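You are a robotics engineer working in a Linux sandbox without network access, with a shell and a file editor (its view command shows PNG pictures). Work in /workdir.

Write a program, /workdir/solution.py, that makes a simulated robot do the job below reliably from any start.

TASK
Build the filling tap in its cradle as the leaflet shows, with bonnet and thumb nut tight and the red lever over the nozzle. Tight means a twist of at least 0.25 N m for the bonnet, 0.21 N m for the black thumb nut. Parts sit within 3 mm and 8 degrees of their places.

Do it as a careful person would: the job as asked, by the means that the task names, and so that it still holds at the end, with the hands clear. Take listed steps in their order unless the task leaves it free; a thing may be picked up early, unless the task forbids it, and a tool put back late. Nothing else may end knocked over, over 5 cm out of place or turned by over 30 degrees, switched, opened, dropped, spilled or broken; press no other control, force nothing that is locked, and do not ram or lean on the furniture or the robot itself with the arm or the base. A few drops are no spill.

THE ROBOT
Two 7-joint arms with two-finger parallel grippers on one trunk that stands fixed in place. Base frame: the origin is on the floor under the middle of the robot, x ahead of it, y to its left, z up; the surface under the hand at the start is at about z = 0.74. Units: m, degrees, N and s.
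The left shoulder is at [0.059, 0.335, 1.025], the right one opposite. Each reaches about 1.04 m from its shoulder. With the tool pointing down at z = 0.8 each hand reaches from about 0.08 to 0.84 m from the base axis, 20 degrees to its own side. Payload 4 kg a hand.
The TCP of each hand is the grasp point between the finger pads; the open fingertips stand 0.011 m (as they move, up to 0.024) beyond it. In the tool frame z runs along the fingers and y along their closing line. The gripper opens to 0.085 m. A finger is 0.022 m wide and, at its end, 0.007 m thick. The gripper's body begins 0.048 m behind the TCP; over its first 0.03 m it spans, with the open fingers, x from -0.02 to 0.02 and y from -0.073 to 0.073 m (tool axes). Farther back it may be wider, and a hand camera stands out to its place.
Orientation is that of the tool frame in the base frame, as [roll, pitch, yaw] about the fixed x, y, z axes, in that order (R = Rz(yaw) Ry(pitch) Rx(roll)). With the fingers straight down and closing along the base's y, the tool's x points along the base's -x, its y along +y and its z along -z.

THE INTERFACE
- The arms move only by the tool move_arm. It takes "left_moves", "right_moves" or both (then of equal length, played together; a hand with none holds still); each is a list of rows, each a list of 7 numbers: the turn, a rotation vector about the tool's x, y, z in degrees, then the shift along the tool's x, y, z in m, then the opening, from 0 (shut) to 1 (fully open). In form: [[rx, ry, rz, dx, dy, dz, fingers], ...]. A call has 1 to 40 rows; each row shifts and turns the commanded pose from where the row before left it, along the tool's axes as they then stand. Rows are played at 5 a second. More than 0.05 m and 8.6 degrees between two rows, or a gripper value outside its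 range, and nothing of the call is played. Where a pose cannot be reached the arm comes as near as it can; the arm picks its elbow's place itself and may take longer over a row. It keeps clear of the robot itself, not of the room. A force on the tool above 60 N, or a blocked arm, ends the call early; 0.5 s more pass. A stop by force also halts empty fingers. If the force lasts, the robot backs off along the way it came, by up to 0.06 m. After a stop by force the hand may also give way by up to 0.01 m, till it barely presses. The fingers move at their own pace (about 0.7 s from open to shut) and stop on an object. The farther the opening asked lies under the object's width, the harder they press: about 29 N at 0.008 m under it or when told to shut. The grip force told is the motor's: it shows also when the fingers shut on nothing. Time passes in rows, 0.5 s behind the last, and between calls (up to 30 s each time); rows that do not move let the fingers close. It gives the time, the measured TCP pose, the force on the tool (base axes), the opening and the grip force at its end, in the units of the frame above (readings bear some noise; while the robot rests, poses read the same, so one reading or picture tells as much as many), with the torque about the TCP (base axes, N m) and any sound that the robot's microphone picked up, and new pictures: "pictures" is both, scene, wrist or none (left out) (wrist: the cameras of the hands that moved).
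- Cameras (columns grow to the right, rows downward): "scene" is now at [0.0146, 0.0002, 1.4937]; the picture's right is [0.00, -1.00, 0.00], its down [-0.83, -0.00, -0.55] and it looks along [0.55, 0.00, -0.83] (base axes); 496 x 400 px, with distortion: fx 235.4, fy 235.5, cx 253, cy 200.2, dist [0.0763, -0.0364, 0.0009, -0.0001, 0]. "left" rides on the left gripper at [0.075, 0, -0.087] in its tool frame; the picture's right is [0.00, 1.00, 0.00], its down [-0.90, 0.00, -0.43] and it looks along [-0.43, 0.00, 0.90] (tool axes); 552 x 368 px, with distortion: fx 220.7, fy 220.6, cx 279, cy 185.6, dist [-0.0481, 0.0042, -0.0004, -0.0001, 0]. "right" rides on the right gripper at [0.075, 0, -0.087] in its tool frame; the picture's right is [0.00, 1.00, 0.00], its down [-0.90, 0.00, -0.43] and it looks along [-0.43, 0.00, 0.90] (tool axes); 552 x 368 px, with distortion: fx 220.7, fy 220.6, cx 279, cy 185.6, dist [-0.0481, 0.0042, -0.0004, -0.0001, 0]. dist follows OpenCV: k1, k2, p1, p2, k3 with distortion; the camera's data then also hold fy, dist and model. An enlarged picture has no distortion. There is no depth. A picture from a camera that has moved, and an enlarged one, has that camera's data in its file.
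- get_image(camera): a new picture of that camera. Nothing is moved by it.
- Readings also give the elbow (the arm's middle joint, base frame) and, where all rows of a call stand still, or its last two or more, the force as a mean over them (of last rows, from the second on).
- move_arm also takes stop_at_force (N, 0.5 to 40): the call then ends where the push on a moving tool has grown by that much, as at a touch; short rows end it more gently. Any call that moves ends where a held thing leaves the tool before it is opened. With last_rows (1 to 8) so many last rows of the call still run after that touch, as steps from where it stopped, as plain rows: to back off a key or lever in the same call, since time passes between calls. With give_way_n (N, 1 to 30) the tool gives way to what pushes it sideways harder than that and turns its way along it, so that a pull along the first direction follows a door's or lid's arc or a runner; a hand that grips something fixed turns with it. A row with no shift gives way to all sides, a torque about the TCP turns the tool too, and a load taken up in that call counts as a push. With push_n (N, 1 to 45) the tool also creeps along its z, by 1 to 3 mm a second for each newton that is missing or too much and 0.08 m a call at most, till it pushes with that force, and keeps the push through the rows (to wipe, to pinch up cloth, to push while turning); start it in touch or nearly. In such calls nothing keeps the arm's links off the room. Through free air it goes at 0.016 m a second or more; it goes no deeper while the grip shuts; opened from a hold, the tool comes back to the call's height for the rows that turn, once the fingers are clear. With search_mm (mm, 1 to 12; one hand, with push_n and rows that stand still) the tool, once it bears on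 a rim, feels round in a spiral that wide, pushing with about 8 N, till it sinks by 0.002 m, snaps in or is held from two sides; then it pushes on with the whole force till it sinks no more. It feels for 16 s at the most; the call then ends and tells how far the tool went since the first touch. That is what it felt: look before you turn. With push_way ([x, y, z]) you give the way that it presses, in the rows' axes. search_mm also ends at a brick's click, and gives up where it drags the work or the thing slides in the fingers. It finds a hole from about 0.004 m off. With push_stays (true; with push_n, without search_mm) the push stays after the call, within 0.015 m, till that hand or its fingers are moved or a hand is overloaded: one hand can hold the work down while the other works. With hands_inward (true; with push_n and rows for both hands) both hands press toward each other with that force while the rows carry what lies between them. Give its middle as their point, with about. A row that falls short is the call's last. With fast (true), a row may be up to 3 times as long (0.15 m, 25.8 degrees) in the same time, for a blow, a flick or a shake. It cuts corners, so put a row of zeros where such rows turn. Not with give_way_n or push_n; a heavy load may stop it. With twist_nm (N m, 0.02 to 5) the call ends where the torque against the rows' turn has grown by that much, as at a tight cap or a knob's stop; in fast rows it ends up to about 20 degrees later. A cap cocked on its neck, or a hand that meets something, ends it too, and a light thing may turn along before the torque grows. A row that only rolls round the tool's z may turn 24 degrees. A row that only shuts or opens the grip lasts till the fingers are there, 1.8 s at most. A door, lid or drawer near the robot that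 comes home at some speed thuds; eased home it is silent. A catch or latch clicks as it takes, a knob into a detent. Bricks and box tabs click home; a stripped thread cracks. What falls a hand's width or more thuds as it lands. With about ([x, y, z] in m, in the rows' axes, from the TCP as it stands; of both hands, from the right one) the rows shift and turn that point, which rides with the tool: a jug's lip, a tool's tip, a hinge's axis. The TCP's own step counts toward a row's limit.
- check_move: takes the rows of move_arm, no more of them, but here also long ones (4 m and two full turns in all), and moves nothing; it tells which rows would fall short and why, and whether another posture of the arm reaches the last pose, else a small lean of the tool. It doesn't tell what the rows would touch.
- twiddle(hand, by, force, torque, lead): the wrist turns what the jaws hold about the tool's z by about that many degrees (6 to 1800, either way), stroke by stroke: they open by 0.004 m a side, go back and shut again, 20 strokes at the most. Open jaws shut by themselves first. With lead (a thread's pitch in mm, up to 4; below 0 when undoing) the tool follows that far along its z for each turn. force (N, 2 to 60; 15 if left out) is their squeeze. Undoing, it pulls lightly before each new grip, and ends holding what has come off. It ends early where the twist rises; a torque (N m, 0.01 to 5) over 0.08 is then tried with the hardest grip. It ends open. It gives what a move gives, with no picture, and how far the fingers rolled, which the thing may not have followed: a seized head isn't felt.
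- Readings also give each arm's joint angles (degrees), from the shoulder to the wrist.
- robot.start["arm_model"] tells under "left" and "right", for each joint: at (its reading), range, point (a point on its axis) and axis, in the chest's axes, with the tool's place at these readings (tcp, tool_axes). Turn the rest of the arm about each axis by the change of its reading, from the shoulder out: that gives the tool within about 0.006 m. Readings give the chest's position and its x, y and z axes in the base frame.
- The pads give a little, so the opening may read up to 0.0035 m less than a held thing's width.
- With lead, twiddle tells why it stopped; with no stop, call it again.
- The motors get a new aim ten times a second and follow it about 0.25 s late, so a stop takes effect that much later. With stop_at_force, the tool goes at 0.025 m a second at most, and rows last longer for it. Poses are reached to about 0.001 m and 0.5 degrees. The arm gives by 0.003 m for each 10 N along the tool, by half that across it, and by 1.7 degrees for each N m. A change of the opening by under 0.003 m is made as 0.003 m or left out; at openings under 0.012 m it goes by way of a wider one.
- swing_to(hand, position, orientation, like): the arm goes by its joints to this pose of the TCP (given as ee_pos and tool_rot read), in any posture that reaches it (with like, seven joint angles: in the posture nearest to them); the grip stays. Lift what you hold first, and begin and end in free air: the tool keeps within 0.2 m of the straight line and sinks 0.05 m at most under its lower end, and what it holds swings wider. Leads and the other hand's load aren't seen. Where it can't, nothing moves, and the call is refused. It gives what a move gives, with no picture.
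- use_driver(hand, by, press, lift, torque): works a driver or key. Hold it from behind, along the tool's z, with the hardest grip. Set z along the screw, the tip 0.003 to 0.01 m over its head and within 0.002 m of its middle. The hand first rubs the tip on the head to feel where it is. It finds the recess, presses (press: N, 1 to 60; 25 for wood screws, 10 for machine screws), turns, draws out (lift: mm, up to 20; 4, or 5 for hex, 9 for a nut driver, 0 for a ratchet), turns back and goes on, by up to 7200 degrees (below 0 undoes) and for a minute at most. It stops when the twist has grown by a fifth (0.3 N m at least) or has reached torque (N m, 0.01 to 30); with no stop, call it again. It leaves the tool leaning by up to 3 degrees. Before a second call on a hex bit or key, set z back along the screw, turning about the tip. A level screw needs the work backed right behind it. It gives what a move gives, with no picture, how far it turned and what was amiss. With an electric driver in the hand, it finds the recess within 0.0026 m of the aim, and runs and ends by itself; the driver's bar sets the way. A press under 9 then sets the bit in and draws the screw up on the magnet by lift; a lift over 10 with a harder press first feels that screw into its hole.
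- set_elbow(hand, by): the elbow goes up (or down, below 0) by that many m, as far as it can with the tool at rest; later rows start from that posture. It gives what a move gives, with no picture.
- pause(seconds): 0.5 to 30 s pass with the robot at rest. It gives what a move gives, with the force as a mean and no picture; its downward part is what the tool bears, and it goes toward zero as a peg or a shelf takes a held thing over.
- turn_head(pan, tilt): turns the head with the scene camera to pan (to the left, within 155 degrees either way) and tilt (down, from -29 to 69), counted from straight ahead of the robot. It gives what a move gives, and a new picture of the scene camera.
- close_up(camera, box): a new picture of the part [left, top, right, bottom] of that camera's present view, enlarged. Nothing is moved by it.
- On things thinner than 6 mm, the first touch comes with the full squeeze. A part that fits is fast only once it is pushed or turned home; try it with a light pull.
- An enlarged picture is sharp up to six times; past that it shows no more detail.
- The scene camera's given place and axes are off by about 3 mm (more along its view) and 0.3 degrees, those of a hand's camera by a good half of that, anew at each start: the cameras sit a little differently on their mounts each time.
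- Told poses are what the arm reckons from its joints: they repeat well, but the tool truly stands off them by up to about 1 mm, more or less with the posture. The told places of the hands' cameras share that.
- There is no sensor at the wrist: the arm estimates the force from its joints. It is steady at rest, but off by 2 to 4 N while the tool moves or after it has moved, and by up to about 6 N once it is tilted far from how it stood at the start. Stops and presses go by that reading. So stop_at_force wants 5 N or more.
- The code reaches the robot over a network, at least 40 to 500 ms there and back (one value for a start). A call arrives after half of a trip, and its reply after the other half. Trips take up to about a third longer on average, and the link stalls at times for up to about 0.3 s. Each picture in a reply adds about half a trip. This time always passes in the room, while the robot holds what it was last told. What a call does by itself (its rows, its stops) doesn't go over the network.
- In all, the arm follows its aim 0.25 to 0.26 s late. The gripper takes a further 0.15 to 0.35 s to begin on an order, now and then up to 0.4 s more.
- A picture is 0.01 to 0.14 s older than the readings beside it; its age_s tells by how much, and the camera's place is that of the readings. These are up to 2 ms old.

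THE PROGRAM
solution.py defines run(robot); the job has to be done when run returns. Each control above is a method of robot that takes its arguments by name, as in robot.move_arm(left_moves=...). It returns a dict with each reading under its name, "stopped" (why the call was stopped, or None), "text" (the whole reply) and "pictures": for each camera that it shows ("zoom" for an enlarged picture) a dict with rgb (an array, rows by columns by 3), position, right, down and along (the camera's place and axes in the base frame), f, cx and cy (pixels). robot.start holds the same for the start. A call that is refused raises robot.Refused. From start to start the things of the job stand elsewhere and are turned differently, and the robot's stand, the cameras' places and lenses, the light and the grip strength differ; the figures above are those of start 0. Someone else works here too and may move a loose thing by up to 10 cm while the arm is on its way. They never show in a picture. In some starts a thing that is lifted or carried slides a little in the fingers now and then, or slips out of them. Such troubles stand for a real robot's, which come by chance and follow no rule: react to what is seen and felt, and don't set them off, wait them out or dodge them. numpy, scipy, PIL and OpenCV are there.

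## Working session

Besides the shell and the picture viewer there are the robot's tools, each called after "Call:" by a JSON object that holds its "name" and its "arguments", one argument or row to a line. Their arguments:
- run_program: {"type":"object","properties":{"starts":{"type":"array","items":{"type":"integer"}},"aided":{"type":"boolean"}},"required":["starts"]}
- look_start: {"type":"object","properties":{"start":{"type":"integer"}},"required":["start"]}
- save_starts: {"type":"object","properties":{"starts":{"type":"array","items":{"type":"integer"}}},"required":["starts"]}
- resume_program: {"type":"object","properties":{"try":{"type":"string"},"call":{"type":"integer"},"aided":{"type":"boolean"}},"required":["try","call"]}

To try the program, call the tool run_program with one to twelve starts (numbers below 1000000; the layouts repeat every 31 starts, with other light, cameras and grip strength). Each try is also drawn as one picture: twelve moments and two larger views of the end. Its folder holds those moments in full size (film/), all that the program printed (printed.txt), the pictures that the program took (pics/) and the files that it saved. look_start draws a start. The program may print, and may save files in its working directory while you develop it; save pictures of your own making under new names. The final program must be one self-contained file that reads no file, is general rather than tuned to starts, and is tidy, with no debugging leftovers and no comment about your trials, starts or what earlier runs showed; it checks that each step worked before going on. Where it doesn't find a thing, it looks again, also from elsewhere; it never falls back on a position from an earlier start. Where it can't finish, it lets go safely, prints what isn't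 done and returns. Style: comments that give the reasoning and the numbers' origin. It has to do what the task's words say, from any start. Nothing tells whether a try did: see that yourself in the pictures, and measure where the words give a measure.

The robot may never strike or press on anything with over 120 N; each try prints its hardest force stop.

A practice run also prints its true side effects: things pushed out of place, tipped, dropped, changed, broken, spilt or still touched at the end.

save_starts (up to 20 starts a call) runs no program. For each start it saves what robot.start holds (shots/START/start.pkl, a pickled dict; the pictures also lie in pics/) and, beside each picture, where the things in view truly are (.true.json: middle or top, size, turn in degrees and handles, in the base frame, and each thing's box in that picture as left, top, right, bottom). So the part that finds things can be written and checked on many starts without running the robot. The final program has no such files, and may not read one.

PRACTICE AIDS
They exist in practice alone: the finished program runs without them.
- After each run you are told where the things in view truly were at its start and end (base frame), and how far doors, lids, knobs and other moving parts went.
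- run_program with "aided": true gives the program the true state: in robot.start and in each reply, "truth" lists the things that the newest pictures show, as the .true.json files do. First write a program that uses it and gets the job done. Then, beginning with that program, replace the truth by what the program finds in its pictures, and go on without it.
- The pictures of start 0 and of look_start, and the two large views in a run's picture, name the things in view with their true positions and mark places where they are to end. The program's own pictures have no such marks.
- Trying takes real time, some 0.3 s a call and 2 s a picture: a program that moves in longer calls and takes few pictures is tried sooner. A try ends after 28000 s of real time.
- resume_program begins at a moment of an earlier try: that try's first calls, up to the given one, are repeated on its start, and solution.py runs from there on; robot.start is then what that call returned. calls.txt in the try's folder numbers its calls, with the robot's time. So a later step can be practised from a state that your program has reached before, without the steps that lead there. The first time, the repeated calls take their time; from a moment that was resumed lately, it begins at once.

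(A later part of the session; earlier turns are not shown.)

```bash
cd /workdir; sed -n 400,800p src/5_job.py
```

```text
        if any(body(lifted).min() < 0 for body in self.bodies(self.loose(), but=part)):
            raise Blocked("it lies under something else")
        stance, around = part.stance, self.solids(but=part)
        if self.floor(part.where[None, :3, 3], part) < RACK:
            around.append(placed(RESTS, self.site))
        takes = part.where @ stance.turns[:, None, None] @ stance.grips
        leaves = place.frame @ place.goals[:, None] @ stance.grips
        # If it lies on the tap, that is its ground, so the fingers' last 5 mm need not be clear.
        last = 5 * (part.where[2, 3] - stance.rest[2, 3] > self.site[2, 3] + 25)
        arm, (take, *_) = self.plan([(raised(takes, last), around), (leaves, place.solids), (raised(takes, 25), []),
                                     (raised(leaves, place.rise), [])], stance.width + SPARE_GAP)
        return self.use(arm), raised(take, -last)

    def fetch(self, part, place_for):
        """Picks a part up. Gives the arm, and the place for it as things stand by then."""
        try:
            arm, take = self.plan_carry(part, place_for(part))
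            roll = arm.roll(take)
        except Blocked:     # a close look may yet tell otherwise
            arm, roll = self.use(self.nearest(part.where[:3, 3])), 0
        self.inspect(part, arm, roll)
        place = place_for(part)
        arm, take = self.plan_carry(part, place)
        try:
            self.reach_down(arm, take, part.stance.width + SPARE_GAP)
            self.grasp(arm, part.stance.width)
        except Trouble:
            part.doubt()
            raise
        # The closing pads centre the part and square it up; along them it stays where it lay.
        arm.load, arm.held = part, inv(take) @ part.where
        arm.held[[0, 2], 3] = (inv(arm.pose) @ part.where)[[0, 2], 3]
        part.lose()
        return arm, place

    def reach_down(self, arm, goal, gap):
        self.go_over(arm, goal, gap)
        if arm.feel(goal) > 4:      # the fingers may meet the ground up to 2.5 mm early
            raise Trouble("the fingers met something on their way down")

    @staticmethod
    def grasp(arm, width):
        arm.set_fingers(0)
        if not width - GIVE < arm.gap < width + 2:
            found = arm.gap
            arm.set_fingers(max(found, width) + SPARE_GAP)
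            raise Trouble(f"the fingers closed to {found:.0f} mm, not to {width:.0f} mm")

    def check_hold(self, arm):
        """Measures how the part sits in the fingers: it may have slid or swung between the pads."""
        part = arm.load
        guess = arm.pose @ arm.held
        view = arm.look(part.points(guess), 10)
        view.screens = view.screens[:1]     # the part does not hide itself
        where, score = refit([view], part.shape, guess, (2.5, 1.2, 1, 0, 0, 0), (7, 1.5, 7, 2, 15, 2), .7,
                             arm.pose @ pose(z=fingertip(part.stance.width) - 4))
        if score < CLUTTER:
            raise Trouble("it cannot be made out in the fingers")
        arm.held = inv(arm.pose) @ (find_bore([view], where) if part.stance is self.stem.upright else where)

    def approach(self, arm, place):
        """The hand's poses with its load just over the way in, and at the goal."""
        hands = place.frame @ place.goals @ inv(arm.held)
        return self.plan([(raised(hands, place.rise), []), (hands, place.solids)], arm.gap + 5, [arm])[1]

    def sight(self, arm, landmark, frame, *spreads):
        """The frame as a look at a landmark in it shows it, and the score. A spread is a shift and a turn."""
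        view = arm.look(carry(frame, landmark.points), 5, self.bodies(self.parts, but=self.stem))
        return best(fit([view], landmark, frame, (shift, shift, 0, turn, 0, 0)) for shift, turn in spreads)

    def sight_tap(self, arm):
        """The frame that the next part has to be centred on."""
        casting, score = self.sight(arm, CASTING, self.casting, (3, 1.5), (15, 5))
        if score < FOUND:
            self.follow_board(arm)
            raise Trouble("the casting was not where it was seen before")
        self.casting = casting
        if norm(casting[:2, 3] - self.site[:2, 3]) > 3:     # more than its play: the board has been nudged
            self.site = casting
        if self.bonnet.built:       # the lever's weight draws the stem 1.5 mm aside, all that a hole can catch
            stem, score = self.sight(arm, STEM_END, casting, (3, 0))
            if score > SEEN:
                return stem
        return casting

    def bring(self, arm, place):
        """Takes the load to just over its way in, and gives the hand's pose at the goal. The load
        and its place are measured from one pose of the hand, so that the errors of arm and camera cancel."""
        hand = self.overhead(arm, self.approach(arm, place)[0])
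        if place.landmark:
            marks = carry(place.frame, place.landmark.points)

            def shown(at):
                rays = View.rays(marks, (at @ arm.mount)[:3, 3])
                return min((union(arm.screens(at))(rays) > 0).all(1).mean(), .75)

            # The hand stands aside till three quarters of the landmark show past its load.
            asides = carry(pose(yaw=yaw_of(hand)), np.array([(-25, 0, 0), (-45, 0, 0), (-15, 32, 0), (-60, 0, 0)]))
            hand = max((arm.within_reach(pose(*aside) @ hand) for aside in asides), key=shown)
        self.go_over(arm, hand)
        self.check_hold(arm)
        if place.landmark is CASTING:
            place.frame = self.sight_tap(arm)
        elif place.landmark:
            frame, score = self.sight(arm, place.landmark, place.frame, (3, 1.5))
            place.frame = frame if score > SEEN else place.frame
        above, down = self.approach(arm, place)
        self.go_over(arm, above)
        arm.feel(above)
        return down

    def insert(self, arm, place):
        """Lowers the held part into the tap. Where it catches, a steady push with a wiggle slides it over
        a chamfer. Where that fails, it is measured afresh; only then does the hand feel round for the hole,
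        since that drags the board if the part is in already. It may slide some 5 mm in the fingers on its
        way, so a firm stop that much short of the goal counts, and a little more on later tries."""
        for short, feel_round in (5.5, {}), (6.5, {"search_mm": 2}), (8, {"search_mm": 3}):
            down = self.bring(arm, place)
            if arm.feel(down) < 1.2:
                return
            wiggle = [[*turn * arm.pose[2, :3], 0, 0, 0] for turn in (0, 0, 0, 2, 2, -2, -2, -2, -2, 2, 2, 0)]
            for rows, options in (wiggle, {}), (wiggle, {}), ([STILL] * 3, feel_round):
                arm.push(rows, 10, **options)
                arm.ease(10)
                drift = arm.pose[:2, 3] - down[:2, 3]
                if norm(drift) > 4.5:       # it has slid off beside the way in
                    break
                if arm.feel(pose(*drift) @ down) < short:
                    return
        raise Trouble("it does not go in")

    def set_aside(self, part):
        """Stands a part up where there is room round it."""
        arm, place = self.fetch(part, self.place_aside)
        down = self.bring(arm, place)
        arm.feel(raised(down, -3))      # far enough for it to touch down, whatever the errors
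        arm.release(12)
        part.where, part.stance = raised(down @ arm.held, -part.stance.drop), part.upright

    def drag(self, part):
        """Slides a part that no hand can grip 45 mm into the open, under the shut fingertips. The gasket may
        have dropped round the stem and onto the rim; then it is slid to the middle, to drop in."""
        solids = self.solids(but=part) + [placed(RESTS, self.site)]
        points = part.points(part.where)[::5]
        shift = max(45 * pose(yaw=np.arange(0, 360, 15))[:, :3, 0],
                    key=lambda way: sum(union(solids)(points + share * way).min() for share in (.2, .5, 1)))
        round_stem = part is self.gasket and self.over_bowl(part.where[:3, 3])
        if round_stem:
            shift = np.r_[self.casting[:2, 3] - part.where[:2, 3], 0]
        spots = carry(raised(part.where, 3), part.shape.spots[::len(part.shape.spots) // 8])
        hands = np.array([grips(spot, 0, np.arange(0, 360, 15), LEANS[::2]) for spot in spots])
        arm, (hand, _) = self.plan([(hands, solids), (pose(*shift) @ hands, solids)], 0)
        self.go_over(self.use(arm), hand, 0)
        arm.feel(raised(hand, -10))
        arm.push([[0, 0, 0, *shift @ arm.pose[:3, :3] / 15]] * 15 + [STILL], 5)
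        arm.move(raised(arm.pose, 30), step=10)
        part.where = pose(*shift) @ part.where
        part.lose()
        if round_stem:
            part.built = True
            raise Trouble("it lay on the rim")

    def make_room(self, part):
        """Sets a part aside or, if it is hemmed in, a neighbour within the 60 mm that a hand takes up
        beside it. If that will not do, it is dragged clear."""
        gaps = {other: norm(other.points(other.where) - part.where[:3, 3], axis=1).min()
                for other in self.loose() if other is not part and other.where is not None}
        for other in [part] + sorted((other for other in gaps if gaps[other] < 60), key=gaps.get):
            racked = other in self.seats and other.stance is other.upright
            if other.where is not None and not racked:
                try:
                    return self.set_aside(other)
                except Blocked:
                    self.recover()
        if part.where is not None:
            self.drag(part)

    def over_bowl(self, point):
        """What was lost there may well be in the tap; a look at that will tell."""
        return point is not None and bool(norm(point[:2] - self.casting[:2, 3]) < 20)

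    def take_for_tap(self, part):
        for _ in range(4):
            self.survey([part])
            if part.where is None:
                part.built = self.over_bowl(part.last)
                raise Trouble("it is not to be seen")
            if part.stance is part.upright:
                with suppress(Blocked):
                    return self.fetch(part, self.place_in_tap)
            self.make_room(part)
        raise Blocked("no hand can get at it")

    def put_in(self, part):
        arm, place = self.take_for_tap(part)
        self.insert(arm, place)
        arm.release(5)      # no more, to leave the gasket's inner finger clear of the stem
        part.built = True

    def put_down(self, arm):
        """Lowers the load onto a free spot just as it hangs, to be taken afresh."""
        hangs = arm.pose @ arm.held
        hands = (self.site @ self.free_spots(arm.load, hangs[:3, 3])
                 @ inv(pose(*hangs[:3, 3], yaw_of(hangs))) @ arm.pose)
        hand = hands[arm.strain(raised(hands, 60)).argmin()]
        self.go_over(arm, hand)
        arm.feel(raised(hand, -self.height(arm, hand) - 3))
        arm.release(12)

    def recover(self):
        """Frees the hand after a trouble."""
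        arm = self.active
        if arm and arm.load:
            part = arm.load
            if not arm.has_lost_load():
                with suppress(Trouble):
                    self.put_down(arm)
            part.last, arm.load = (arm.pose @ arm.held)[:3, 3], None
            part.built = self.over_bowl(part.last)
        if arm and arm.opening == 0:
            arm.set_fingers(arm.gap + SPARE_GAP)

    # Work on the tap

    def look_at_tap(self, part):
        """The pose of a part in the tap, in the casting's frame."""
        arm, home = self.active, self.casting @ part.home @ pose(*part.sag)
        now = arm.roll(arm.pose)
        if part in self.seats:      # it shows best from across the bowl
            across = wrap(bearing(self.casting[:3, 3] - home[:3, 3]) - arm.outward(home[:3, 3]))
            rolls = sorted((across - 45, across + 45), key=lambda roll: abs(roll - now))
        else:
            rolls = now - np.copysign([0, 100], now)
        views = self.two_looks(arm, part, part.points(home), rolls, 60)
        turn = 30 if part.lead and part.upright.period else part.upright.play      # a hexagon may stand any way
        part.where, score = refit(views, part.shape, home, (2, 2, 1, turn, 2, 2), (5, 5, 12, turn, 12, 12), 1.5)
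        coloured = np.mean([view.coloured(part.shape, part.where) for view in views])
        sunk = part.shape.colour in GREY and part.where[2, 3] < home[2, 3] - 4      # onto the steel below its place
        if score < part.sure or coloured < .2 or sunk:
            part.built = False
            part.lose()
            raise Trouble("it is not in the tap")
        return inv(self.casting) @ part.where

    def over_bonnet(self, part):
        return self.parts.index(part) > self.parts.index(self.bonnet)

    def press(self, part, level, high_side):
        """Presses a part with the fingertips, one of them on its high side. True if it goes down to the level."""
        spins = high_side + grid((90, 270), (-25, 0, 25)).sum(1) if part.straddle else (90, 270)
        # A seat is pressed a little inward of its middle, to miss the ledge beside its slot.
        hands = self.casting @ grips((.75 * part.home[0, 3], 0, level + part.top), part.straddle, spins)
        arm, (hand,) = self.plan([(hands, self.round_tap())], part.straddle, [self.active])
        self.go_over(arm, hand, part.straddle)
        # A ring that hangs high on the stem has to be slid to the middle before it can go down.
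        hangs = arm.feel(hand) > 8 and self.over_bonnet(part)
        arm.push([STILL] * 8, 14, **{"search_mm": 5} if hangs else {})
        down = arm.pose[2, 3] < hand[2, 3] + 1
        arm.move(raised(arm.pose, 30), step=10)     # leaving it may pass for a loss and stop this: no matter
        return down

    def settle(self, part):
        """Makes sure that a part which was let go lies down and level, or on its thread's start."""
        level = (part.home @ pose(*part.sag))[2, 3] + (part.drop if part.lead else 0)
        felt_down = 0
        for look in range(4):
            try:
                sits = self.look_at_tap(part)
            except Trouble:
                if look or not self.over_bonnet(part):
                    raise
                sits, part.built = pose(z=STEM_TOP + 5), True     # it may hang cocked on the stem's end
            if sits[2, 3] < level + 2 and tilt_of(sits) < part.lean or felt_down == 2:
                return
            felt_down += self.press(part, level, bearing(-sits[:3, 2]))
        raise Trouble("it does not go down")

    def screw(self, part):
        """Turns a part clockwise till it is tight: by half turns till a rising twist ends one, and then
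        by short steps, since the hand backs off after such a stop. The torque reading has an offset of
        its own, so the twist is taken as the torque that goes when the fingers open."""
        arm, width = self.active, part.upright.width
        # Under 68 mm, the joints of the open fingers would sweep the stop pin.
        tips = np.r_[part.where[:2, 3], self.casting[2, 3] + max(part.home[2, 3] + part.top - 9.5, 68)]
        outward, heading = arm.outward(tips), yaw_of(part.where) + 30
        short_steps = over_mark = 0
        for stroke in range(int(2 * part.drop / part.lead) + 20):
            roll = 120 - (120 + outward - heading) % 60      # as far back as the wrist likes, on two flats
            start = arm.within_reach(grips(tips, width, [outward + roll], [0])[0])
            if stroke:
                arm.move(start)
            else:
                self.reach_down(arm, start, width + 12)
            self.grasp(arm, width)
            if short_steps:
                short_steps -= 1
                arm.play(rolling(part.pace, 2.5) + [STILL])
            else:
                arm.push(rolling(180, part.pace), 6, twist_nm=.33)      # a lower limit is within the noise
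                short_steps = 3 if arm.stopped else 0
                arm.ease(6)
            loaded, heading = arm.twist, yaw_of(arm.pose)
            arm.set_fingers(width + 12)
            # The twist reads up to 0.1 N m off. A weak grip slips on the nut's knurl before it has that
            # margin, so three readings over the mark count too.
            twist = loaded - arm.twist
            over_mark += twist > part.tight
            if twist > part.tight + .1 or over_mark == 3:
                break
        else:
            raise Trouble("it turns on and on without getting tight")
        if self.look_at_tap(part)[2, 3] > part.home[2, 3] + 2.5:
            raise Trouble("it is stiff before it is down")

    def line_up(self, hands, width):
        """Turns the stem by closing the fingers on its square, or on the lever, in one of these poses."""
        arm, (hand,) = self.plan([(self.casting @ hands, self.round_tap())], width + 16)
        self.reach_down(self.use(arm), hand, width + 16)
        self.grasp(arm, width)
        arm.set_fingers(width + 16)

    def fit_part(self, part):
        if not part.built:
            if part is self.lever:      # the bonnet may have turned the stem a little
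                aims = self.stem.home @ pose(yaw=yaw_of(part.home)) @ self.stem.ways
                self.line_up(aims[:, None] @ self.stem.upright.grips, self.stem.upright.width)
            self.put_in(part)
        if part.lead or not self.active:    # turning needs an upright hand, so the arm with the shorter way does it
            self.use(self.nearest(self.casting[:3, 3]))
        self.settle(part)
        if part.lead:
            self.screw(part)

    def set_lever(self):
        """Tightening the nut drives the lever against its stop, and the stem 8 degrees further by the play
        of its square. Both are turned back till the lever is 2 degrees past the nozzle's line: that leaves
        the stem within 8 degrees of its place, and the middle of the lever within 3 mm."""
        self.line_up(pose(z=self.lever.home[2, 3], yaw=2.3) @ grips((80, 0, 1.5), 16.2, (0, 180)), 16.2)
        if abs(yaw_of(self.look_at_tap(self.lever))) > 5:
            raise Trouble("it is not over the nozzle")

    def persist(self, name, step, *arguments):
        """Tries a step till it works."""
        for _ in range(TRIES):
            try:
                return step(*arguments)
            except (Trouble, self.robot.Refused) as trouble:
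                print(f"The {name}: {trouble}.")
                self.recover()
        raise Trouble(f"the {name} is not as it should be")

    def work(self):
        for arm in self.arms:
            arm.swing(self.parked(arm))
        self.site = self.find_board()
        for arm in self.arms:
            self.persist(f"{arm.side} hand's sighting of the casting", self.calibrate, arm)
        self.persist("search for the parts", self.survey, self.parts)
        for part in self.parts:
            self.persist(part.name, self.fit_part, part)
        self.persist(self.lever.name, self.set_lever)


def run(robot):
    job = Job(robot)
    try:
        job.work()
        print("The tap is built.")
    except (Trouble, robot.Refused) as trouble:
        missing = ", ".join(part.name for part in job.parts if not part.built) or "none"
        print(f"The tap is not finished: {trouble}. Parts that are not in it: {missing}.")
    with suppress(Trouble, robot.Refused):
        job.recover()
        job.use(None)
```

```bash
cd /workdir; cat dev/spy.py; cat dev/lg.sh; cat dev/lk.py; cat dev/res.py; ls runs | tail -22
```

```text
import pickle, time, traceback, os
from PIL import Image, ImageDraw
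np.set_printoptions(precision=2,suppress=True,linewidth=220)
class D: pass
D.f=None;D.truth={};D.calls=0;D.clock=0;D.job=None;D.depth=0;D.looks=[];D.n=0;D.t0=time.time();D.last=None;D.states={};D.tag=''
STATE=None;STOP=None;ENTRY=None
def log(*a):
    if D.f is None: D.f=open('dev_log.txt','w')
    print('%4d %6.1f %5.0f'%(D.calls,D.clock,time.time()-D.t0),' '*D.depth,*a,file=D.f,flush=True)
def six(w):
    if w is None: return None
    e=Rotation.from_matrix(w[:3,:3]).as_euler('ZYX',degrees=True);return np.r_[w[:3,3],e]
def rel(w): return None if w is None else six(w if D.job.site is None else inv(D.job.site)@w)
class Spy:
    def __init__(s,r): s.r=r;s.note(r.start)
    def note(s,rep):
        D.clock=rep.get('clock',D.clock);k=0;D.last=rep
        for t in rep.get('truth',[]) or []:
            n=t['name']
            if n=='seat ring': n+=str(k);k+=1
            D.truth[n]=dict(t,at=D.calls)
    def __getattr__(s,n):
        a=getattr(s.r,n)
        if not callable(a) or n=='Refused': return a
        def f(**k):
            rep=a(**k);D.calls+=1;s.note(rep)
            t=rep['text'];extra=t.split('clock')[0].strip()[:260].replace('\n',' ')
            snd=[l for l in t.split('\n') if 'sound' in l.lower() or 'heard' in l.lower()]
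            if n!='close_up':
                side=k.get('hand') or ('left' if 'left_moves' in k else 'right');A=[x for x in D.job.arms if x.side==side][0]
                ro,pi,ya=rep[side+'_tool_rot'];P=pose(*1000*np.array(rep[side+'_ee_pos']),ya,pi,ro)
                if D.job.casting is not None: P=inv(D.job.casting)@pose(*A.error)@P
                log('.',n,side[0],len(k.get(side+'_moves',[])),{x:k[x] for x in k if x in('stop_at_force','push_n','twist_nm','search_mm','by','torque')},
                    'tcp',P[:3,3],'h %.1f lean %.1f'%(yaw_of(P),180-tilt_of(P)),'gap %.1f'%(1000*rep[side+'_finger_gap']),'F',np.array(rep[side+'_force']),'Mz %.2f'%rep[side+'_moment'][2],
                    'J',np.array(rep[side+'_joint angles']).round().astype(int),'STOP '+str(rep['stopped'])[:110].replace('stopped in ','').replace('the force on the tool','F').replace('the commanded pose is now the measured one','') if rep['stopped'] else '',extra if not rep['stopped'] else '',*snd)
            return rep
        return f
def truths(*names):
    c=D.truth.get('valve casting')
    if not c: return
    C=pose(*1000*np.array(c['centre'][:2]),750,c['yaw'])@pose(x=-16.5)
    for n,t in D.truth.items():
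        if 'yaw' in t and t['at']>=D.calls-3 and any(x in n for x in names):
            log('  TRUE',n,(inv(C)@[*1000*np.array(t['centre']),1])[:3],'yaw',wrap(t['yaw']-c['yaw']),'tilt',t['tilt'],'z',1000*np.array(t['foot_top_z'])-750,'cast',c['yaw'])
def snapshot(j):
    return dict(site=j.site,err=j.scene_error,active=j.active and j.active.side,casting=j.casting,parts=[(p.where,p.built,p.stance is p.fallen) for p in j.parts],
        arms=[dict(error=a.error,camera_error=a.camera_error,held=a.held,opening=a.opening,load=a.load and j.parts.index(a.load),pose=a.pose,gap=a.gap) for a in j.arms],
        lens=j.lens and {k:v for k,v in j.lens.items() if k!='rgb'})
def restore(j,s):
    j.site=s['site'];j.scene_error=s['err'];j.lens=dict(s['lens'],rgb=np.zeros((400,496,3)))
    j.active={a.side:a for a in j.arms}.get(s['active'])
    j.casting=s['casting']
    for p,(w,b,f) in zip(j.parts,s['parts']): p.where,p.built,p.stance=w,b,p.fallen if f else p.upright
    for a,d in zip(j.arms,s['arms']):
        a.pose=a.aim=pose(*d['error'])@a.pose;a.error,a.camera_error,a.held,a.opening=d['error'],d['camera_error'],d['held'],d['opening'];a.load=None if d['load'] is None else j.parts[d['load']]
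def shape_name(sh):
    for p in D.job.parts:
        if p.shape is sh: return p.name
    return {id(CASTING):'CASTING',id(BALL):'BALL',id(SLOT):'SLOT',id(BOARD_EDGE):'BOARD'}.get(id(sh),'other')
def overlay(v,sh,w,txt):
    im=Image.fromarray(v.rgb.astype(np.uint8));d=ImageDraw.Draw(im);e=v.outline(sh,w)
    if len(e):
        for p,s in zip(v.pixels(carry(w,e[:,:3])),v.agreement(e,w[None],1.5)[0]): d.ellipse([p[0]-.7,p[1]-.7,p[0]+.7,p[1]+.7],fill=(0,255,255) if s>.3 else (255,0,255))
    d.text((3,15),txt,fill=(255,255,0));return im
_fit=fit
def fit(views,shape,guess,spread,frame=None):
    w,s=_fit(views,shape,guess,spread,frame)
    if D.tag!='search':
        D.n+=1;n=shape_name(shape);log('fit#%d'%D.n,n,'%.2f'%s,rel(w),'spread',spread,'pics',[v.index for v in views])
        for k,v in enumerate(views): overlay(v,shape,w,'%s %s %.2f'%(D.tag,n,s)).save('f%03d_%d_%s.jpg'%(D.n,k,D.tag),quality=80)
    return w,s
_init=View.__init__
def init(self,picture,*a,**k):
    _init(self,picture,*a,**k);self.index=len(D.looks)
    D.looks.append(dict(pic=dict(picture,rgb=cv2.imencode('.png',picture['rgb'])[1]),state=snapshot(D.job),tag=D.tag,call=D.calls,truth=D.last.get('truth')))
View.__init__=init
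def trace(cls,name):
    fn=cls.__dict__.get(name)
    if fn is None: return
    static=isinstance(fn,staticmethod);fn=fn.__func__ if static else fn
    def show(x):
        if isinstance(x,Part): return x.name
        if isinstance(x,Arm): return x.side
        if isinstance(x,np.ndarray): return str(rel(x)) if x.shape==(4,4) else '%s'%(x if x.size<7 else x.shape,)
        if isinstance(x,(list,tuple)): return '['+', '.join(show(y) for y in x[:5])+']'
        return '%.2f'%x if isinstance(x,float) else str(x)[:30]
    def g(*a,**k):
        args=a if static else a[1:]
        if name in('fit_part','screw','insert','set_lever','settle'):
            D.states[D.calls]=(name,show(args),snapshot(D.job));pickle.dump(D.states,open('states.pkl','wb'))
            if STOP and name=='fit_part' and D.job.parts.index(args[0])>=STOP: raise SystemExit
        lost=[p for p in D.job.loose() if p.where is None];t0=time.process_time()
        if name not in('plan','search','survey'): log('>',name,show([x for x in args if not callable(x) and not isinstance(x,Place)]))
        D.depth+=1;old,D.tag=D.tag,name
        try: r=fn(*a,**k)
        except Trouble as e: D.depth-=1;D.tag=old;log('TROUBLE',name,e);raise
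        D.depth-=1;D.tag=old
        if r is not None and name!='fetch': log('<',name,six(r) if name=='look_at_tap' else show([r[0],r[1][:2],time.process_time()-t0] if name=='plan' else r))
        if name=='search' and lost: log('  found %.0fs'%(time.process_time()-t0),*['%s %s%s;'%(p.name.split()[-1],None if p.where is None else rel(p.where)[:4].round().astype(int),' FALLEN'*(p.stance is p.fallen)) for p in lost])
        if name=='calibrate': log('  casting',six(D.job.casting),'camera',args[0].camera_error,'error',args[0].error,'scene',D.job.scene_error)
        if name=='check_hold': log('  held',six(args[0].held))
        if name in('look_at_tap','inspect','check_hold'):
            p=args[0].load if name=='check_hold' else args[0];truths(p.name.split()[-1] if 'seat' not in p.name else 'seat',*(['ball'] if name=='look_at_tap' else []),*(['red lever'] if p.lead else []))
        return r
    setattr(cls,name,staticmethod(g) if static else g)
for n in 'search_tap follow_board find_board calibrate search survey inspect fetch bring check_hold insert look_at_tap screw line_up fit_part plan set_lever press set_aside put_down make_room settle drag'.split(): trace(Job,n)
_jinit=Job.__init__
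def jinit(self,robot):
    D.job=self;_jinit(self,robot)
Job.__init__=jinit
_run=run
def run(robot):
    R=Spy(robot)
    try:
        if STATE is None: _run(R)
        else:
            import base64
            st,mounts,call=pickle.loads(base64.b64decode(STATE));D.calls=call
            rep=robot.start
            if 'arm_model' not in rep: rep['arm_model']=mounts['model']
            rep.setdefault('pictures',{})
            for s in('left','right'): rep['pictures'][s]=dict(mounts[s]['lens'],rgb=np.zeros((368,552,3)))
            j=Job(R)
            for a in j.arms: a.mount=mounts[a.side]['mount']
            restore(j,st);ENTRY(j)
    except SystemExit: pass
    except Exception:
        log(traceback.format_exc());print(traceback.format_exc()[-500:])
    j=D.job
    mounts={a.side:dict(mount=a.mount,lens={k:v for k,v in a.lens.items() if k!='rgb'}) for a in j.arms};mounts['model']=robot.start.get('arm_model')
    D.states[D.calls]=('end','',snapshot(j));D.states['mounts']=mounts;pickle.dump(D.states,open('states.pkl','wb'))
    pickle.dump(D.looks,open('looks.pkl','wb'));log('END');print('calls',D.calls,'sim',D.clock,'real %.0f'%(time.time()-D.t0),'built',sum(p.built for p in j.parts))
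#!/bin/bash
# lg.sh run_dir from_call to_call [width]
awk -v a=$2 -v b=$3 '$1+0>=a && $1+0<=b && $2 ~ /^[0-9.]+$/' /workdir/runs/$1/dev_log.txt | sed -E "s/^ *([0-9]+) +[0-9.]+ +[0-9]+ +/\1 /; s/ +/ /g; s/\. move_arm //; s/\{\} //; s/\{'stop_at_force': 10.0\}/feel/; s/ spread \([^)]*\)//; s/ pics \[[^]]*\]//; s/ J \[[^]]*\]//; s/\((left|right) hand\): //; s/\[ /[/g; s/ \]/]/g" | cut -c1-${4:-170}
exec(open('/workdir/dev/vt.py').read())
exec(open('/workdir/src/5_job.py').read())
class FakeArm:
    def __init__(s,d,parts): s.__dict__.update(d);s.load=None if d['load'] is None else parts[d['load']]
    screens=Arm.screens
def looks(run): return pickle.load(open('/workdir/runs/%s/looks.pkl'%run,'rb'))
def job_of(L):
    s=L['state'];j=Job.__new__(Job);j.parts=make_parts();j.site=s['site'];j.seats,j.stem,j.lever,j.bonnet=j.parts[:2],j.parts[2],j.parts[7],j.parts[4];j.casting=s.get('casting')
    for p,(w,b,*f) in zip(j.parts,s['parts']): p.where,p.built,p.stance=w,b,p.fallen if f and f[0] else p.upright
    j.arms=[FakeArm(d,j.parts) for d in s['arms']];j.active=dict(zip(('right','left') if 'casting' in s else ('left','right'),j.arms)).get(s['active']);j.scene_error=s['err']
    return j
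def view_of(L,but=None,solids=True):
    j=job_of(L);pic=dict(L['pic'],rgb=cv2.imdecode(L['pic']['rgb'],1));a=j.active
    if pic['position'][2]>1.3: return j,View(pic,j.scene_error)
    return j,View(pic,getattr(a,'error',0)+a.pose[:3,:3]@a.camera_error,a.screens(a.pose)+(j.solids(but=None if but is None else j.parts[but]) if solids else []))
def truth_of(L,name):
    for t in L['truth'] or []:
        if t['name']==name: return t
# res.py RUN [call]: lists states / writes /tmp/st.py with STATE
import sys,pickle,base64
S=pickle.load(open('/workdir/runs/%s/states.pkl'%sys.argv[1],'rb'))
if len(sys.argv)<3: print([(k,v[0],v[1]) for k,v in S.items() if k!='mounts'])
else:
    c=int(sys.argv[2]);open('/tmp/st.py','w').write('STATE=%r\n'%base64.b64encode(pickle.dumps((S[c][2],S['mounts'],c))))
036_start63
036_start69
036_start71
036_start73
036_start75
036_start78
036_start79
036_start80
036_start81
036_start82
037_start71
038_start71
039_start32
039_start38
039_start39
039_start43
039_start44
039_start45
039_start47
039_start49
039_start50
039_start51
```

```bash
cd /workdir; grep -n "closed to\|sabot\|SABOT\|drop" runs/039_start43/dev_log.txt | head -30; ls runs/039_start43 | head -20; wc -l runs/039_start43/dev_log.txt
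```

```text
1396: 720 1946.1  2931   TROUBLE fetch the fingers closed to 0 mm, not to 22 mm
1397: 720 1946.1  2931  TROUBLE fit_part the fingers closed to 0 mm, not to 22 mm
1418: 733 1975.7  2981   TROUBLE fetch the fingers closed to 0 mm, not to 22 mm
1419: 733 1975.7  2981  TROUBLE fit_part the fingers closed to 0 mm, not to 22 mm
1441: 747 2005.0  3037   TROUBLE fetch the fingers closed to 0 mm, not to 22 mm
1442: 747 2005.0  3037  TROUBLE fit_part the fingers closed to 0 mm, not to 22 mm
1463: 760 2033.3  3085   TROUBLE fetch the fingers closed to 0 mm, not to 22 mm
1464: 760 2033.3  3085  TROUBLE fit_part the fingers closed to 0 mm, not to 22 mm
1485: 773 2061.7  3136   TROUBLE fetch the fingers closed to 0 mm, not to 22 mm
1486: 773 2061.7  3136  TROUBLE fit_part the fingers closed to 0 mm, not to 22 mm
1537: 798 2113.5  3207   TROUBLE fetch the fingers closed to 0 mm, not to 22 mm
1538: 798 2113.5  3207  TROUBLE fit_part the fingers closed to 0 mm, not to 22 mm
calls.txt
dev_log.txt
f001_0_find_board.jpg
f002_0_find_board.jpg
f003_0_find_board.jpg
f004_0_calibrate.jpg
f005_0_calibrate.jpg
f006_0_calibrate.jpg
f007_0_calibrate.jpg
f008_0_calibrate.jpg
f009_0_calibrate.jpg
f010_0_inspect.jpg
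f010_1_inspect.jpg
f011_0_inspect.jpg
f011_1_inspect.jpg
f012_0_inspect.jpg
f012_1_inspect.jpg
f013_0_inspect.jpg
f014_0_inspect.jpg
f015_0_check_hold.jpg
1620 runs/039_start43/dev_log.txt
```

```bash
cd /workdir; dev/lg.sh 039_start43 695 735 220
```

```text
695 r 12 tcp [150.92 62.95 146.63] h 30.8 lean 0.1 gap 29.0 F [0. -2.2 1.1] Mz -0.02 
697 r 11 tcp [167.59 55.82 147.33] h 105.6 lean 0.1 gap 29.0 F [-2.1 -0.2 -1.1] Mz -0.03 
698 fit#262 washer 0.70 [164.83 70.75 0. -0. 0. 0.]
698 fit#263 washer 0.70 [164.83 70.75 0. -0. 0. 0.]
698 fit#264 washer 0.70 [164.88 70.83 0.02 -0.02 -0.92 1.39]
699 TRUE lever washer [164.24 73.59 1.] yaw 2.0 tilt 0 z [0. 3.] cast -91.0
699 < plan [right, [[164.83 70.75 21.95 105. 0. -180.], [-0.36 0.33 120.15 119.43 0. 180.]], 0.02]
700 r 2 tcp [163.63 71.58 146.53] h 105.5 lean 0.1 gap 29.0 F [-1.7 -1.6 -0.8] Mz 0.10 
701 r 26 feel tcp [163.52 72.08 24.13] h 105.5 lean 0.0 gap 29.0 F [-2.5 -1. 3.5] Mz 0.11 
702 r 2 tcp [163.52 72.08 24.13] h 105.5 lean 0.1 gap 29.0 F [-1.7 -1. 0.5] Mz 0.14 
703 r 2 tcp [163.62 72.18 24.63] h 105.5 lean 0.1 gap 21.1 F [-1.1 -2.2 2.] Mz 0.08 
703 < plan [right, [[-0.5 0.58 134.63 119.43 0. 180.], [-0.5 0.58 122.83 119.43 0. 180.]], 0.00]
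704 r 10 tcp [164.02 72.38 146.43] h 105.5 lean 0.1 gap 21.1 F [-1.4 -0.8 0.5] Mz 0.04 
705 r 6 tcp [19.82 -15.31 147.13] h 120.1 lean 0.2 gap 21.1 F [-1.9 -1. 0.8] Mz 0.09 
705 DROP washer [19.35 -15.43 122.5 14.52 0.22 0.04]
706 r 2 tcp [19.92 -15.11 146.93] h 120.1 lean 0.2 gap 27.1 F [-1.8 -1. 0.7] Mz 0.11 
707 r 2 tcp [19.92 -15.11 146.93] h 120.1 lean 0.2 gap 0.0 F [-1.8 -1. 0.8] Mz 0.09 
707 TROUBLE fit_part it slipped out of the fingers
708 r 2 tcp [20.02 -15.11 146.93] h 120.1 lean 0.2 gap 7.9 F [-1.8 -1.2 0.7] Mz 0.11 
708 > fit_part [washer]
709 r 3 tcp [27.16 -28.64 189.63] h 117.9 lean 0.1 gap 84.8 F [-1.5 -0.9 1.1] Mz -0.03 
710 found 0s washer [92 -104 0 0];
710 > fetch [washer]
710 < plan [right, [[92.09 -103.65 21.95 180. 0. 180.], [-0.36 0.33 120.15 119.43 0. 180.]], 0.96]
710 > inspect [washer, right, 65.64]
711 r 5 tcp [97.78 -117.41 147.43] h 105.4 lean 0.1 gap 30.0 F [-1.6 -1.1 0.2] Mz 0.01 
713 r 11 tcp [108.52 -102.4 147.43] h -179.3 lean 0.3 gap 30.0 F [-2.4 -1.9 -0.8] Mz 0.07 
714 fit#265 washer 0.85 [92.28 -104.43 0. -0. 0. 0.]
714 fit#266 washer 0.85 [92.28 -104.43 0. -0. 0. 0.]
714 fit#267 washer 0.85 [92.27 -104.4 -0.02 0. 0.27 1.04]
715 fit#268 black thumb nut 0.66 [147.79 -28.17 0. -0. 0. 0.]
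715 TRUE lever washer [94.32 -103.66 1.] yaw -67.0 tilt 0 z [0. 3.] cast -91.0
715 < plan [right, [[92.04 -104.49 22.49 -165. -3. -180.], [-0.48 0.55 120.69 119.43 -3. 180.]], 1.44]
716 r 4 tcp [93.84 -103.55 147.53] h -164.2 lean 3.0 gap 30.0 F [-1.1 -1.1 -0.2] Mz 0.04 
717 r 27 feel tcp [92.44 -104.36 24.73] h -164.2 lean 3.0 gap 30.0 F [-1.8 -2.1 4.2] Mz -0.07 
718 r 2 tcp [92.54 -104.46 24.73] h -164.2 lean 3.0 gap 30.0 F [-1.2 -1.8 0.9] Mz -0.03 
719 r 2 tcp [92.14 -103.77 26.83] h -164.2 lean 3.0 gap 0.0 F [-0.9 -1.5 3.6] Mz -0.03 
720 r 2 tcp [91.75 -104.57 27.03] h -164.2 lean 3.0 gap 30.0 F [-2.3 -1.3 4.6] Mz 0.00 
720 TROUBLE fetch the fingers closed to 0 mm, not to 22 mm
720 TROUBLE fit_part the fingers closed to 0 mm, not to 22 mm
720 > fit_part [washer]
721 r 10 tcp [91.94 -103.57 145.63] h -164.2 lean 3.0 gap 30.0 F [-0.7 -0.8 0.5] Mz -0.04 
722 r 12 tcp [99.98 -117.29 190.13] h 114.8 lean 0.2 gap 85.1 F [-1.2 -1.4 -0.3] Mz 0.01 
723 found 0s washer [84 -79 0 0];
723 > fetch [washer]
723 < plan [right, [[83.36 -78.5 22.49 135. -3. 180.], [-0.48 0.55 120.69 119.43 -3. 180.]], 0.49]
723 > inspect [washer, right, 22.97]
724 r 8 tcp [78.31 -91.31 146.73] h 62.6 lean 0.3 gap 30.4 F [-0.9 -1.3 0.] Mz 0.08 
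726 r 11 tcp [95.68 -88.73 147.03] h 137.3 lean 0.4 gap 30.4 F [-1.4 -0.9 0.4] Mz 0.15 
727 fit#269 washer 0.80 [83.76 -79.22 0. -0. 0. 0.]
727 fit#270 washer 0.80 [83.76 -79.22 0. -0. 0. 0.]
727 fit#271 washer 0.81 [83.8 -79.26 -0.32 -0. -0.44 0.57]
728 fit#272 black thumb nut 0.54 [147.67 -28.16 0. -0. 0. 0.]
728 TRUE lever washer [85.87 -77.8 1.] yaw -66.0 tilt 0 z [0. 3.] cast -91.0
728 < plan [right, [[83.58 -79.05 22.49 135. -3. 180.], [-0.48 0.55 120.69 119.43 -3. 180.]], 0.43]
729 r 2 tcp [84.18 -78.75 148.13] h 135.7 lean 2.7 gap 30.4 F [-2. -2.5 0.4] Mz 0.03 
730 r 27 feel tcp [85.38 -78.54 24.63] h 135.7 lean 2.8 gap 30.4 F [-1. 1.2 4.8] Mz 0.10 
731 r 2 tcp [85.38 -78.64 24.63] h 135.7 lean 2.7 gap 30.4 F [-1.4 1.7 1.9] Mz 0.11 
732 r 2 tcp [83.98 -78.45 27.53] h 135.7 lean 2.8 gap 0.0 F [0.1 0.7 4.7] Mz -0.03 
733 r 2 tcp [84.08 -78.45 27.63] h 135.7 lean 2.7 gap 30.0 F [-0.1 -0.1 -0.3] Mz 0.00 
733 TROUBLE fetch the fingers closed to 0 mm, not to 22 mm
733 TROUBLE fit_part the fingers closed to 0 mm, not to 22 mm
733 > fit_part [washer]
734 r 9 tcp [85.88 -79.13 145.13] h 135.7 lean 2.7 gap 30.0 F [-1.4 -0.7 -1.] Mz -0.06 
735 r 4 tcp [90.82 -92.68 189.73] h 114.5 lean 0.5 gap 85.1 F [-0.5 -1.8 0.9] Mz 0.03 
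```

```bash
cd /workdir; for r in 039_start43 039_start49 039_start50 039_start39 039_start44 039_start45; do for c in $(grep "TROUBLE fetch the fingers closed" runs/$r/dev_log.txt | awk '{print $1}'); do echo "== $r $c"; dev/lg.sh $r $((c-5)) $c 200 | grep -v "fit#\|fit_part\|> " | cut -c1-150; done; done 2>&1 | head -120
```

```text
== 039_start43 720
715 TRUE lever washer [94.32 -103.66 1.] yaw -67.0 tilt 0 z [0. 3.] cast -91.0
715 < plan [right, [[92.04 -104.49 22.49 -165. -3. -180.], [-0.48 0.55 120.69 119.43 -3. 180.]], 1.44]
716 r 4 tcp [93.84 -103.55 147.53] h -164.2 lean 3.0 gap 30.0 F [-1.1 -1.1 -0.2] Mz 0.04 
717 r 27 feel tcp [92.44 -104.36 24.73] h -164.2 lean 3.0 gap 30.0 F [-1.8 -2.1 4.2] Mz -0.07 
718 r 2 tcp [92.54 -104.46 24.73] h -164.2 lean 3.0 gap 30.0 F [-1.2 -1.8 0.9] Mz -0.03 
719 r 2 tcp [92.14 -103.77 26.83] h -164.2 lean 3.0 gap 0.0 F [-0.9 -1.5 3.6] Mz -0.03 
720 r 2 tcp [91.75 -104.57 27.03] h -164.2 lean 3.0 gap 30.0 F [-2.3 -1.3 4.6] Mz 0.00 
720 TROUBLE fetch the fingers closed to 0 mm, not to 22 mm
== 039_start43 733
728 TRUE lever washer [85.87 -77.8 1.] yaw -66.0 tilt 0 z [0. 3.] cast -91.0
728 < plan [right, [[83.58 -79.05 22.49 135. -3. 180.], [-0.48 0.55 120.69 119.43 -3. 180.]], 0.43]
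729 r 2 tcp [84.18 -78.75 148.13] h 135.7 lean 2.7 gap 30.4 F [-2. -2.5 0.4] Mz 0.03 
730 r 27 feel tcp [85.38 -78.54 24.63] h 135.7 lean 2.8 gap 30.4 F [-1. 1.2 4.8] Mz 0.10 
731 r 2 tcp [85.38 -78.64 24.63] h 135.7 lean 2.7 gap 30.4 F [-1.4 1.7 1.9] Mz 0.11 
732 r 2 tcp [83.98 -78.45 27.53] h 135.7 lean 2.8 gap 0.0 F [0.1 0.7 4.7] Mz -0.03 
733 r 2 tcp [84.08 -78.45 27.63] h 135.7 lean 2.7 gap 30.0 F [-0.1 -0.1 -0.3] Mz 0.00 
733 TROUBLE fetch the fingers closed to 0 mm, not to 22 mm
== 039_start43 747
742 r 2 tcp [92.17 -68.57 147.13] h 120.8 lean 3.0 gap 30.0 F [-1. -1.4 -0.5] Mz 0.01 
743 r 26 feel tcp [92.28 -69.36 24.53] h 120.8 lean 2.9 gap 30.0 F [-2.3 -1.4 1.9] Mz 0.17 STOP row 26 F changed by as much as was asked; the commande
744 r 2 feel tcp [91.67 -68.47 24.43] h 120.8 lean 2.9 gap 30.0 F [-4. -3.3 5.7] Mz 0.19 
745 r 2 tcp [91.67 -68.47 24.53] h 120.8 lean 3.0 gap 30.0 F [-2.1 -1.7 1.7] Mz 0.16 
746 r 2 tcp [91.46 -67.17 27.93] h 120.8 lean 3.0 gap 0.0 F [-2.1 0.5 -0.2] Mz 0.11 STOP row 2 the held thing left the tool; 
747 r 2 tcp [91.46 -67.17 27.83] h 120.8 lean 3.0 gap 30.0 F [-2.1 0.5 -0.3] Mz 0.12 
747 TROUBLE fetch the fingers closed to 0 mm, not to 22 mm
== 039_start43 760
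755 TRUE lever washer [91.69 -67.7 1.] yaw -58.0 tilt 0 z [0. 3.] cast -91.0
755 < plan [right, [[90.48 -68.59 22.49 120. -3. 180.], [-0.48 0.55 120.69 119.43 -3. 180.]], 0.36]
756 r 2 tcp [91.17 -67.88 147.83] h 120.6 lean 3.0 gap 30.0 F [-2.3 -1.2 -0.1] Mz -0.04 
757 r 27 feel tcp [91.68 -69.47 24.53] h 120.6 lean 2.9 gap 30.4 F [-1.8 -1.6 5.8] Mz 0.07 
758 r 2 tcp [91.78 -69.57 24.53] h 120.7 lean 2.9 gap 30.0 F [-0.3 -1.1 2.2] Mz 0.10 
759 r 2 tcp [91.17 -68.58 27.73] h 120.7 lean 3.1 gap 0.0 F [-1.3 -0.8 6.8] Mz 0.04 
760 r 2 tcp [91.18 -68.78 27.83] h 120.7 lean 2.9 gap 30.0 F [-0.1 -1.4 1.6] Mz 0.02 
760 TROUBLE fetch the fingers closed to 0 mm, not to 22 mm
== 039_start43 773
768 TRUE lever washer [92.68 -66.68 1.] yaw -58.0 tilt 0 z [0. 3.] cast -91.0
768 < plan [right, [[91.46 -67.23 22.49 120. -3. 180.], [-0.48 0.55 120.69 119.43 -3. 180.]], 0.40]
769 r 2 tcp [92.35 -66.56 147.73] h 120.5 lean 2.8 gap 29.7 F [-0.9 -0.9 -0.7] Mz 0.05 
770 r 27 feel tcp [92.15 -66.57 24.43] h 120.5 lean 2.9 gap 29.7 F [-2.5 -0.7 5.9] Mz -0.01 
771 r 2 tcp [93.25 -66.55 24.63] h 120.5 lean 2.8 gap 29.7 F [-0.8 -0.5 2.] Mz 0.01 
772 r 2 tcp [92.05 -65.97 27.93] h 120.5 lean 2.8 gap 0.0 F [-0.1 -1.1 0.] Mz -0.01 STOP row 2 the held thing left the tool; 
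773 r 2 tcp [91.85 -65.87 27.83] h 120.5 lean 2.8 gap 30.0 F [-0.4 -1.1 0.2] Mz -0.06 
773 TROUBLE fetch the fingers closed to 0 mm, not to 22 mm
== 039_start43 798
793 TRUE lever washer [92.66 -65.68 1.] yaw -58.0 tilt 0 z [0. 3.] cast -91.0
793 < plan [right, [[91.15 -66.95 22.49 120. -3. 180.], [-0.48 0.55 120.69 119.43 -3. 180.]], 0.41]
794 r 6 tcp [92.55 -66.36 148.23] h 120.5 lean 2.8 gap 29.7 F [-1.9 -1. 0.3] Mz -0.05 
795 r 27 feel tcp [91.83 -64.77 24.73] h 120.4 lean 2.8 gap 29.7 F [-1.2 -0.6 3.9] Mz 0.03 
796 r 2 tcp [91.83 -64.77 24.73] h 120.4 lean 2.8 gap 29.7 F [-0.5 -0.2 0.7] Mz 0.01 
797 r 2 tcp [90.93 -63.98 28.03] h 120.4 lean 2.8 gap 0.0 F [-0.2 -1.7 0.4] Mz -0.02 STOP row 2 the held thing left the tool; 
798 r 2 tcp [90.93 -64.08 27.93] h 120.4 lean 2.8 gap 30.0 F [0.2 -1.2 0.3] Mz -0.02 
798 TROUBLE fetch the fingers closed to 0 mm, not to 22 mm
== 039_start49 374
369 TRUE lever washer [186.02 -28.05 1.] yaw 46.0 tilt 0 z [0. 3.] cast -91.0
369 < plan [left, [[185.18 -29.84 21.95 30. 0. 180.], [0.14 0.38 120.15 59.7 0. 180.]], 0.06]
370 l 2 tcp [185.24 -29.41 147.93] h 30.6 lean 0.1 gap 29.9 F [-0.1 0.8 -0.5] Mz -0.05 
371 l 27 feel tcp [185.74 -28.51 24.23] h 30.5 lean 0.0 gap 29.9 F [-2.3 1.1 2.5] Mz 0.13 
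372 l 2 tcp [185.84 -28.8 25.23] h 30.5 lean 0.1 gap 29.9 F [-1.7 0.8 -0.7] Mz 0.05 
373 l 2 tcp [185.84 -28.8 27.63] h 30.5 lean 0.1 gap 0.0 F [-0.3 1.4 0.7] Mz -0.04 STOP row 2 the held thing left the tool; 
374 l 2 tcp [185.84 -28.8 27.43] h 30.5 lean 0.1 gap 29.9 F [-0.4 1.5 -0.5] Mz 0.03 
374 TROUBLE fetch the fingers closed to 0 mm, not to 22 mm
== 039_start50 352
347 TRUE lever washer [-20.52 -113.66 1.] yaw -30.0 tilt 180 z [0. 3.] cast -91.0
347 < plan [left, [[-22.24 -113.52 21.95 60. 0. 180.], [0.22 0.13 120.15 59.17 0. 180.]], 0.03]
348 l 3 tcp [-20.49 -113.6 147.33] h 61.0 lean 0.3 gap 30.0 F [-1.1 -0.4 -0.6] Mz -0.02 
349 l 27 feel tcp [-20.57 -114.7 24.43] h 61.0 lean 0.1 gap 30.0 F [-2.2 1.5 3.8] Mz 0.11 
350 l 2 tcp [-20.67 -114.7 24.93] h 61.0 lean 0.2 gap 30.0 F [-0.2 1. -0.6] Mz -0.01 
351 l 2 tcp [-20.38 -113.8 27.43] h 61.0 lean 0.1 gap 0.0 F [-0.7 0.5 3.1] Mz 0.05 
352 l 2 tcp [-19.48 -114.09 27.33] h 60.9 lean 0.2 gap 30.0 F [-0.1 -0.3 2.5] Mz 0.14 
352 TROUBLE fetch the fingers closed to 0 mm, not to 22 mm
== 039_start39 415
411 TRUE red lever [56.5 3. 82.] yaw 2.0 tilt 9 z [67. 96.] cast -90.0
411 TRUE black thumb nut [163.5 39. 6.] yaw -49.0 tilt 0 z [0. 13.] cast -90.0
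411 < plan [right, [[161.94 39.73 26.37 75. 0. 180.], [-0.68 0.55 130.07 119.56 0. 180.]], 0.04]
412 r 2 tcp [162.5 39.95 146.43] h 75.4 lean 0.2 gap 38.0 F [2.1 -0.5 0.7] Mz -0.02 
413 r 26 feel tcp [162.11 39.35 27.13] h 75.5 lean 0.2 gap 38.0 F [1.9 1. 0.3] Mz -0.10 
414 r 2 tcp [162.11 39.35 27.23] h 75.5 lean 0.2 gap 0.0 F [1.8 0.6 0.4] Mz -0.11 
415 r 2 tcp [162.11 39.35 27.23] h 75.5 lean 0.2 gap 38.0 F [2.2 0.8 0.6] Mz -0.12 
415 TROUBLE fetch the fingers closed to 0 mm, not to 30 mm
== 039_start44 416
412 TRUE red lever [56.46 2.7 81.] yaw 2.0 tilt 9 z [67. 96.] cast -91.0
412 TRUE black thumb nut [129.26 71.98 6.] yaw 157.0 tilt 0 z [0. 13.] cast -91.0
412 < plan [right, [[130.47 69.74 26.91 105. -3. 180.], [0.73 0.05 130.61 119.29 -3. 180.]], 0.02]
413 r 2 tcp [128.93 71.11 147.67] h 105.7 lean 3.1 gap 38.4 F [0.8 -1.7 1.1] Mz -0.10 
414 r 26 feel tcp [129.25 69.31 27.87] h 105.7 lean 3.0 gap 38.4 F [1.4 0.1 0.7] Mz -0.05 
415 r 2 tcp [129.15 69.31 27.97] h 105.7 lean 3.1 gap 0.0 F [1.5 0.2 0.7] Mz -0.09 
416 r 2 tcp [129.15 69.31 27.97] h 105.7 lean 3.1 gap 38.0 F [1.5 0.1 0.7] Mz -0.07 
416 TROUBLE fetch the fingers closed to 0 mm, not to 30 mm
== 039_start45 134
130 TRUE bonnet gasket [0.5 1. 49.] yaw -30.0 tilt 1 z [46. 51.] cast -90.0
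130 TRUE red lever [158.5 -100. 12.] yaw 0.0 tilt 0 z [8. 16.] cast -90.0
130 TRUE bonnet [60.5 116. 12.] yaw 102.0 tilt 0 z [0. 25.] cast -90.0
130 < plan [left, [[59.66 115.28 36.22 71.5 -10. 180.], [-0.77 -0.37 92.22 29.58 -10. 180.]], 0.02]
131 l 2 tcp [58.49 115.72 148.43] h 72.2 lean 9.8 gap 51.8 F [-0.9 -0.4 0.2] Mz -0.06 
132 l 24 feel tcp [59.18 116.32 35.83] h 72.2 lean 9.8 gap 51.8 F [0.5 -0.8 2.5] Mz -0.16 
133 l 2 tcp [59.18 116.32 36.93] h 72.2 lean 9.8 gap 0.0 F [0.7 -1.4 2.1] Mz -0.11 
134 l 2 tcp [59.18 116.32 36.93] h 72.2 lean 9.8 gap 52.8 F [0.8 -1.4 1.9] Mz -0.12 
134 TROUBLE fetch the fingers closed to 0 mm, not to 44 mm
```

```bash
cd /workdir; grep -n "TROUBLE fit_part\|> drag\|> set_aside\|found" runs/039_start32/dev_log.txt | cut -c1-230 | head -70
```

```text
37:  30   75.9   170     found 30s ring [-210  -94   16    0]; ring [-155  -94   16    0]; stem None; gasket [-191   76    8    0]; bonnet [ 10 115   0  39]; packing [-246    3    0    0]; collar [-248  -41    0    0]; lever [ 103
38:  34   75.9   209     found 13s stem [-307 -155    7  -90] FALLEN;
138:  76  194.6   319    > set_aside [ball stem]
161:  85  217.6   340  TROUBLE fit_part it slipped out of the fingers
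166:  89  224.4   351      found 5s stem [-396 -145    7  -88] FALLEN;
168:  89  224.4   351    > set_aside [ball stem]
182:  94  235.0   364    > drag [ball stem]
191: 102  254.8   389      found 3s stem [-388 -150   12  -12];
213: 110  270.0   406  TROUBLE fit_part it is not where it was seen before
216: 112  273.3   414      found 4s stem [-390 -155    7  -96] FALLEN;
218: 112  273.3   414    > set_aside [ball stem]
232: 117  284.1   426    > drag [ball stem]
241: 125  304.0   446      found 2s stem [-385 -172   12  124];
263: 133  318.3   463  TROUBLE fit_part it is not where it was seen before
266: 135  321.4   470      found 4s stem [-386 -181    7 -108] FALLEN;
268: 135  321.4   470    > set_aside [ball stem]
282: 140  332.2   483    > drag [ball stem]
291: 148  352.1   504      found 2s stem [-380 -192   12   14];
313: 156  366.8   522  TROUBLE fit_part it is not where it was seen before
316: 158  369.9   529      found 5s stem None;
365: 170  428.5   610  TROUBLE fit_part it is not where it was seen before
368: 172  433.3   620      found 6s stem None;
417: 184  490.7   698  TROUBLE fit_part it is not where it was seen before
420: 186  495.6   707      found 6s stem None;
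449: 194  541.3   786      found 13s stem None;
450: 198  541.3   809      found 13s stem [-381 -195    7 -118] FALLEN;
452: 198  541.3   809    > set_aside [ball stem]
466: 203  575.0   825    > drag [ball stem]
475: 211  594.6   842      found 2s stem [-385 -219   12  153];
497: 219  608.0   857  TROUBLE fit_part it is not where it was seen before
500: 221  610.9   864      found 5s stem [-391 -223    7 -144] FALLEN;
502: 221  610.9   864    > set_aside [ball stem]
562: 247  671.7   936  TROUBLE fit_part it slipped out of the fingers
```

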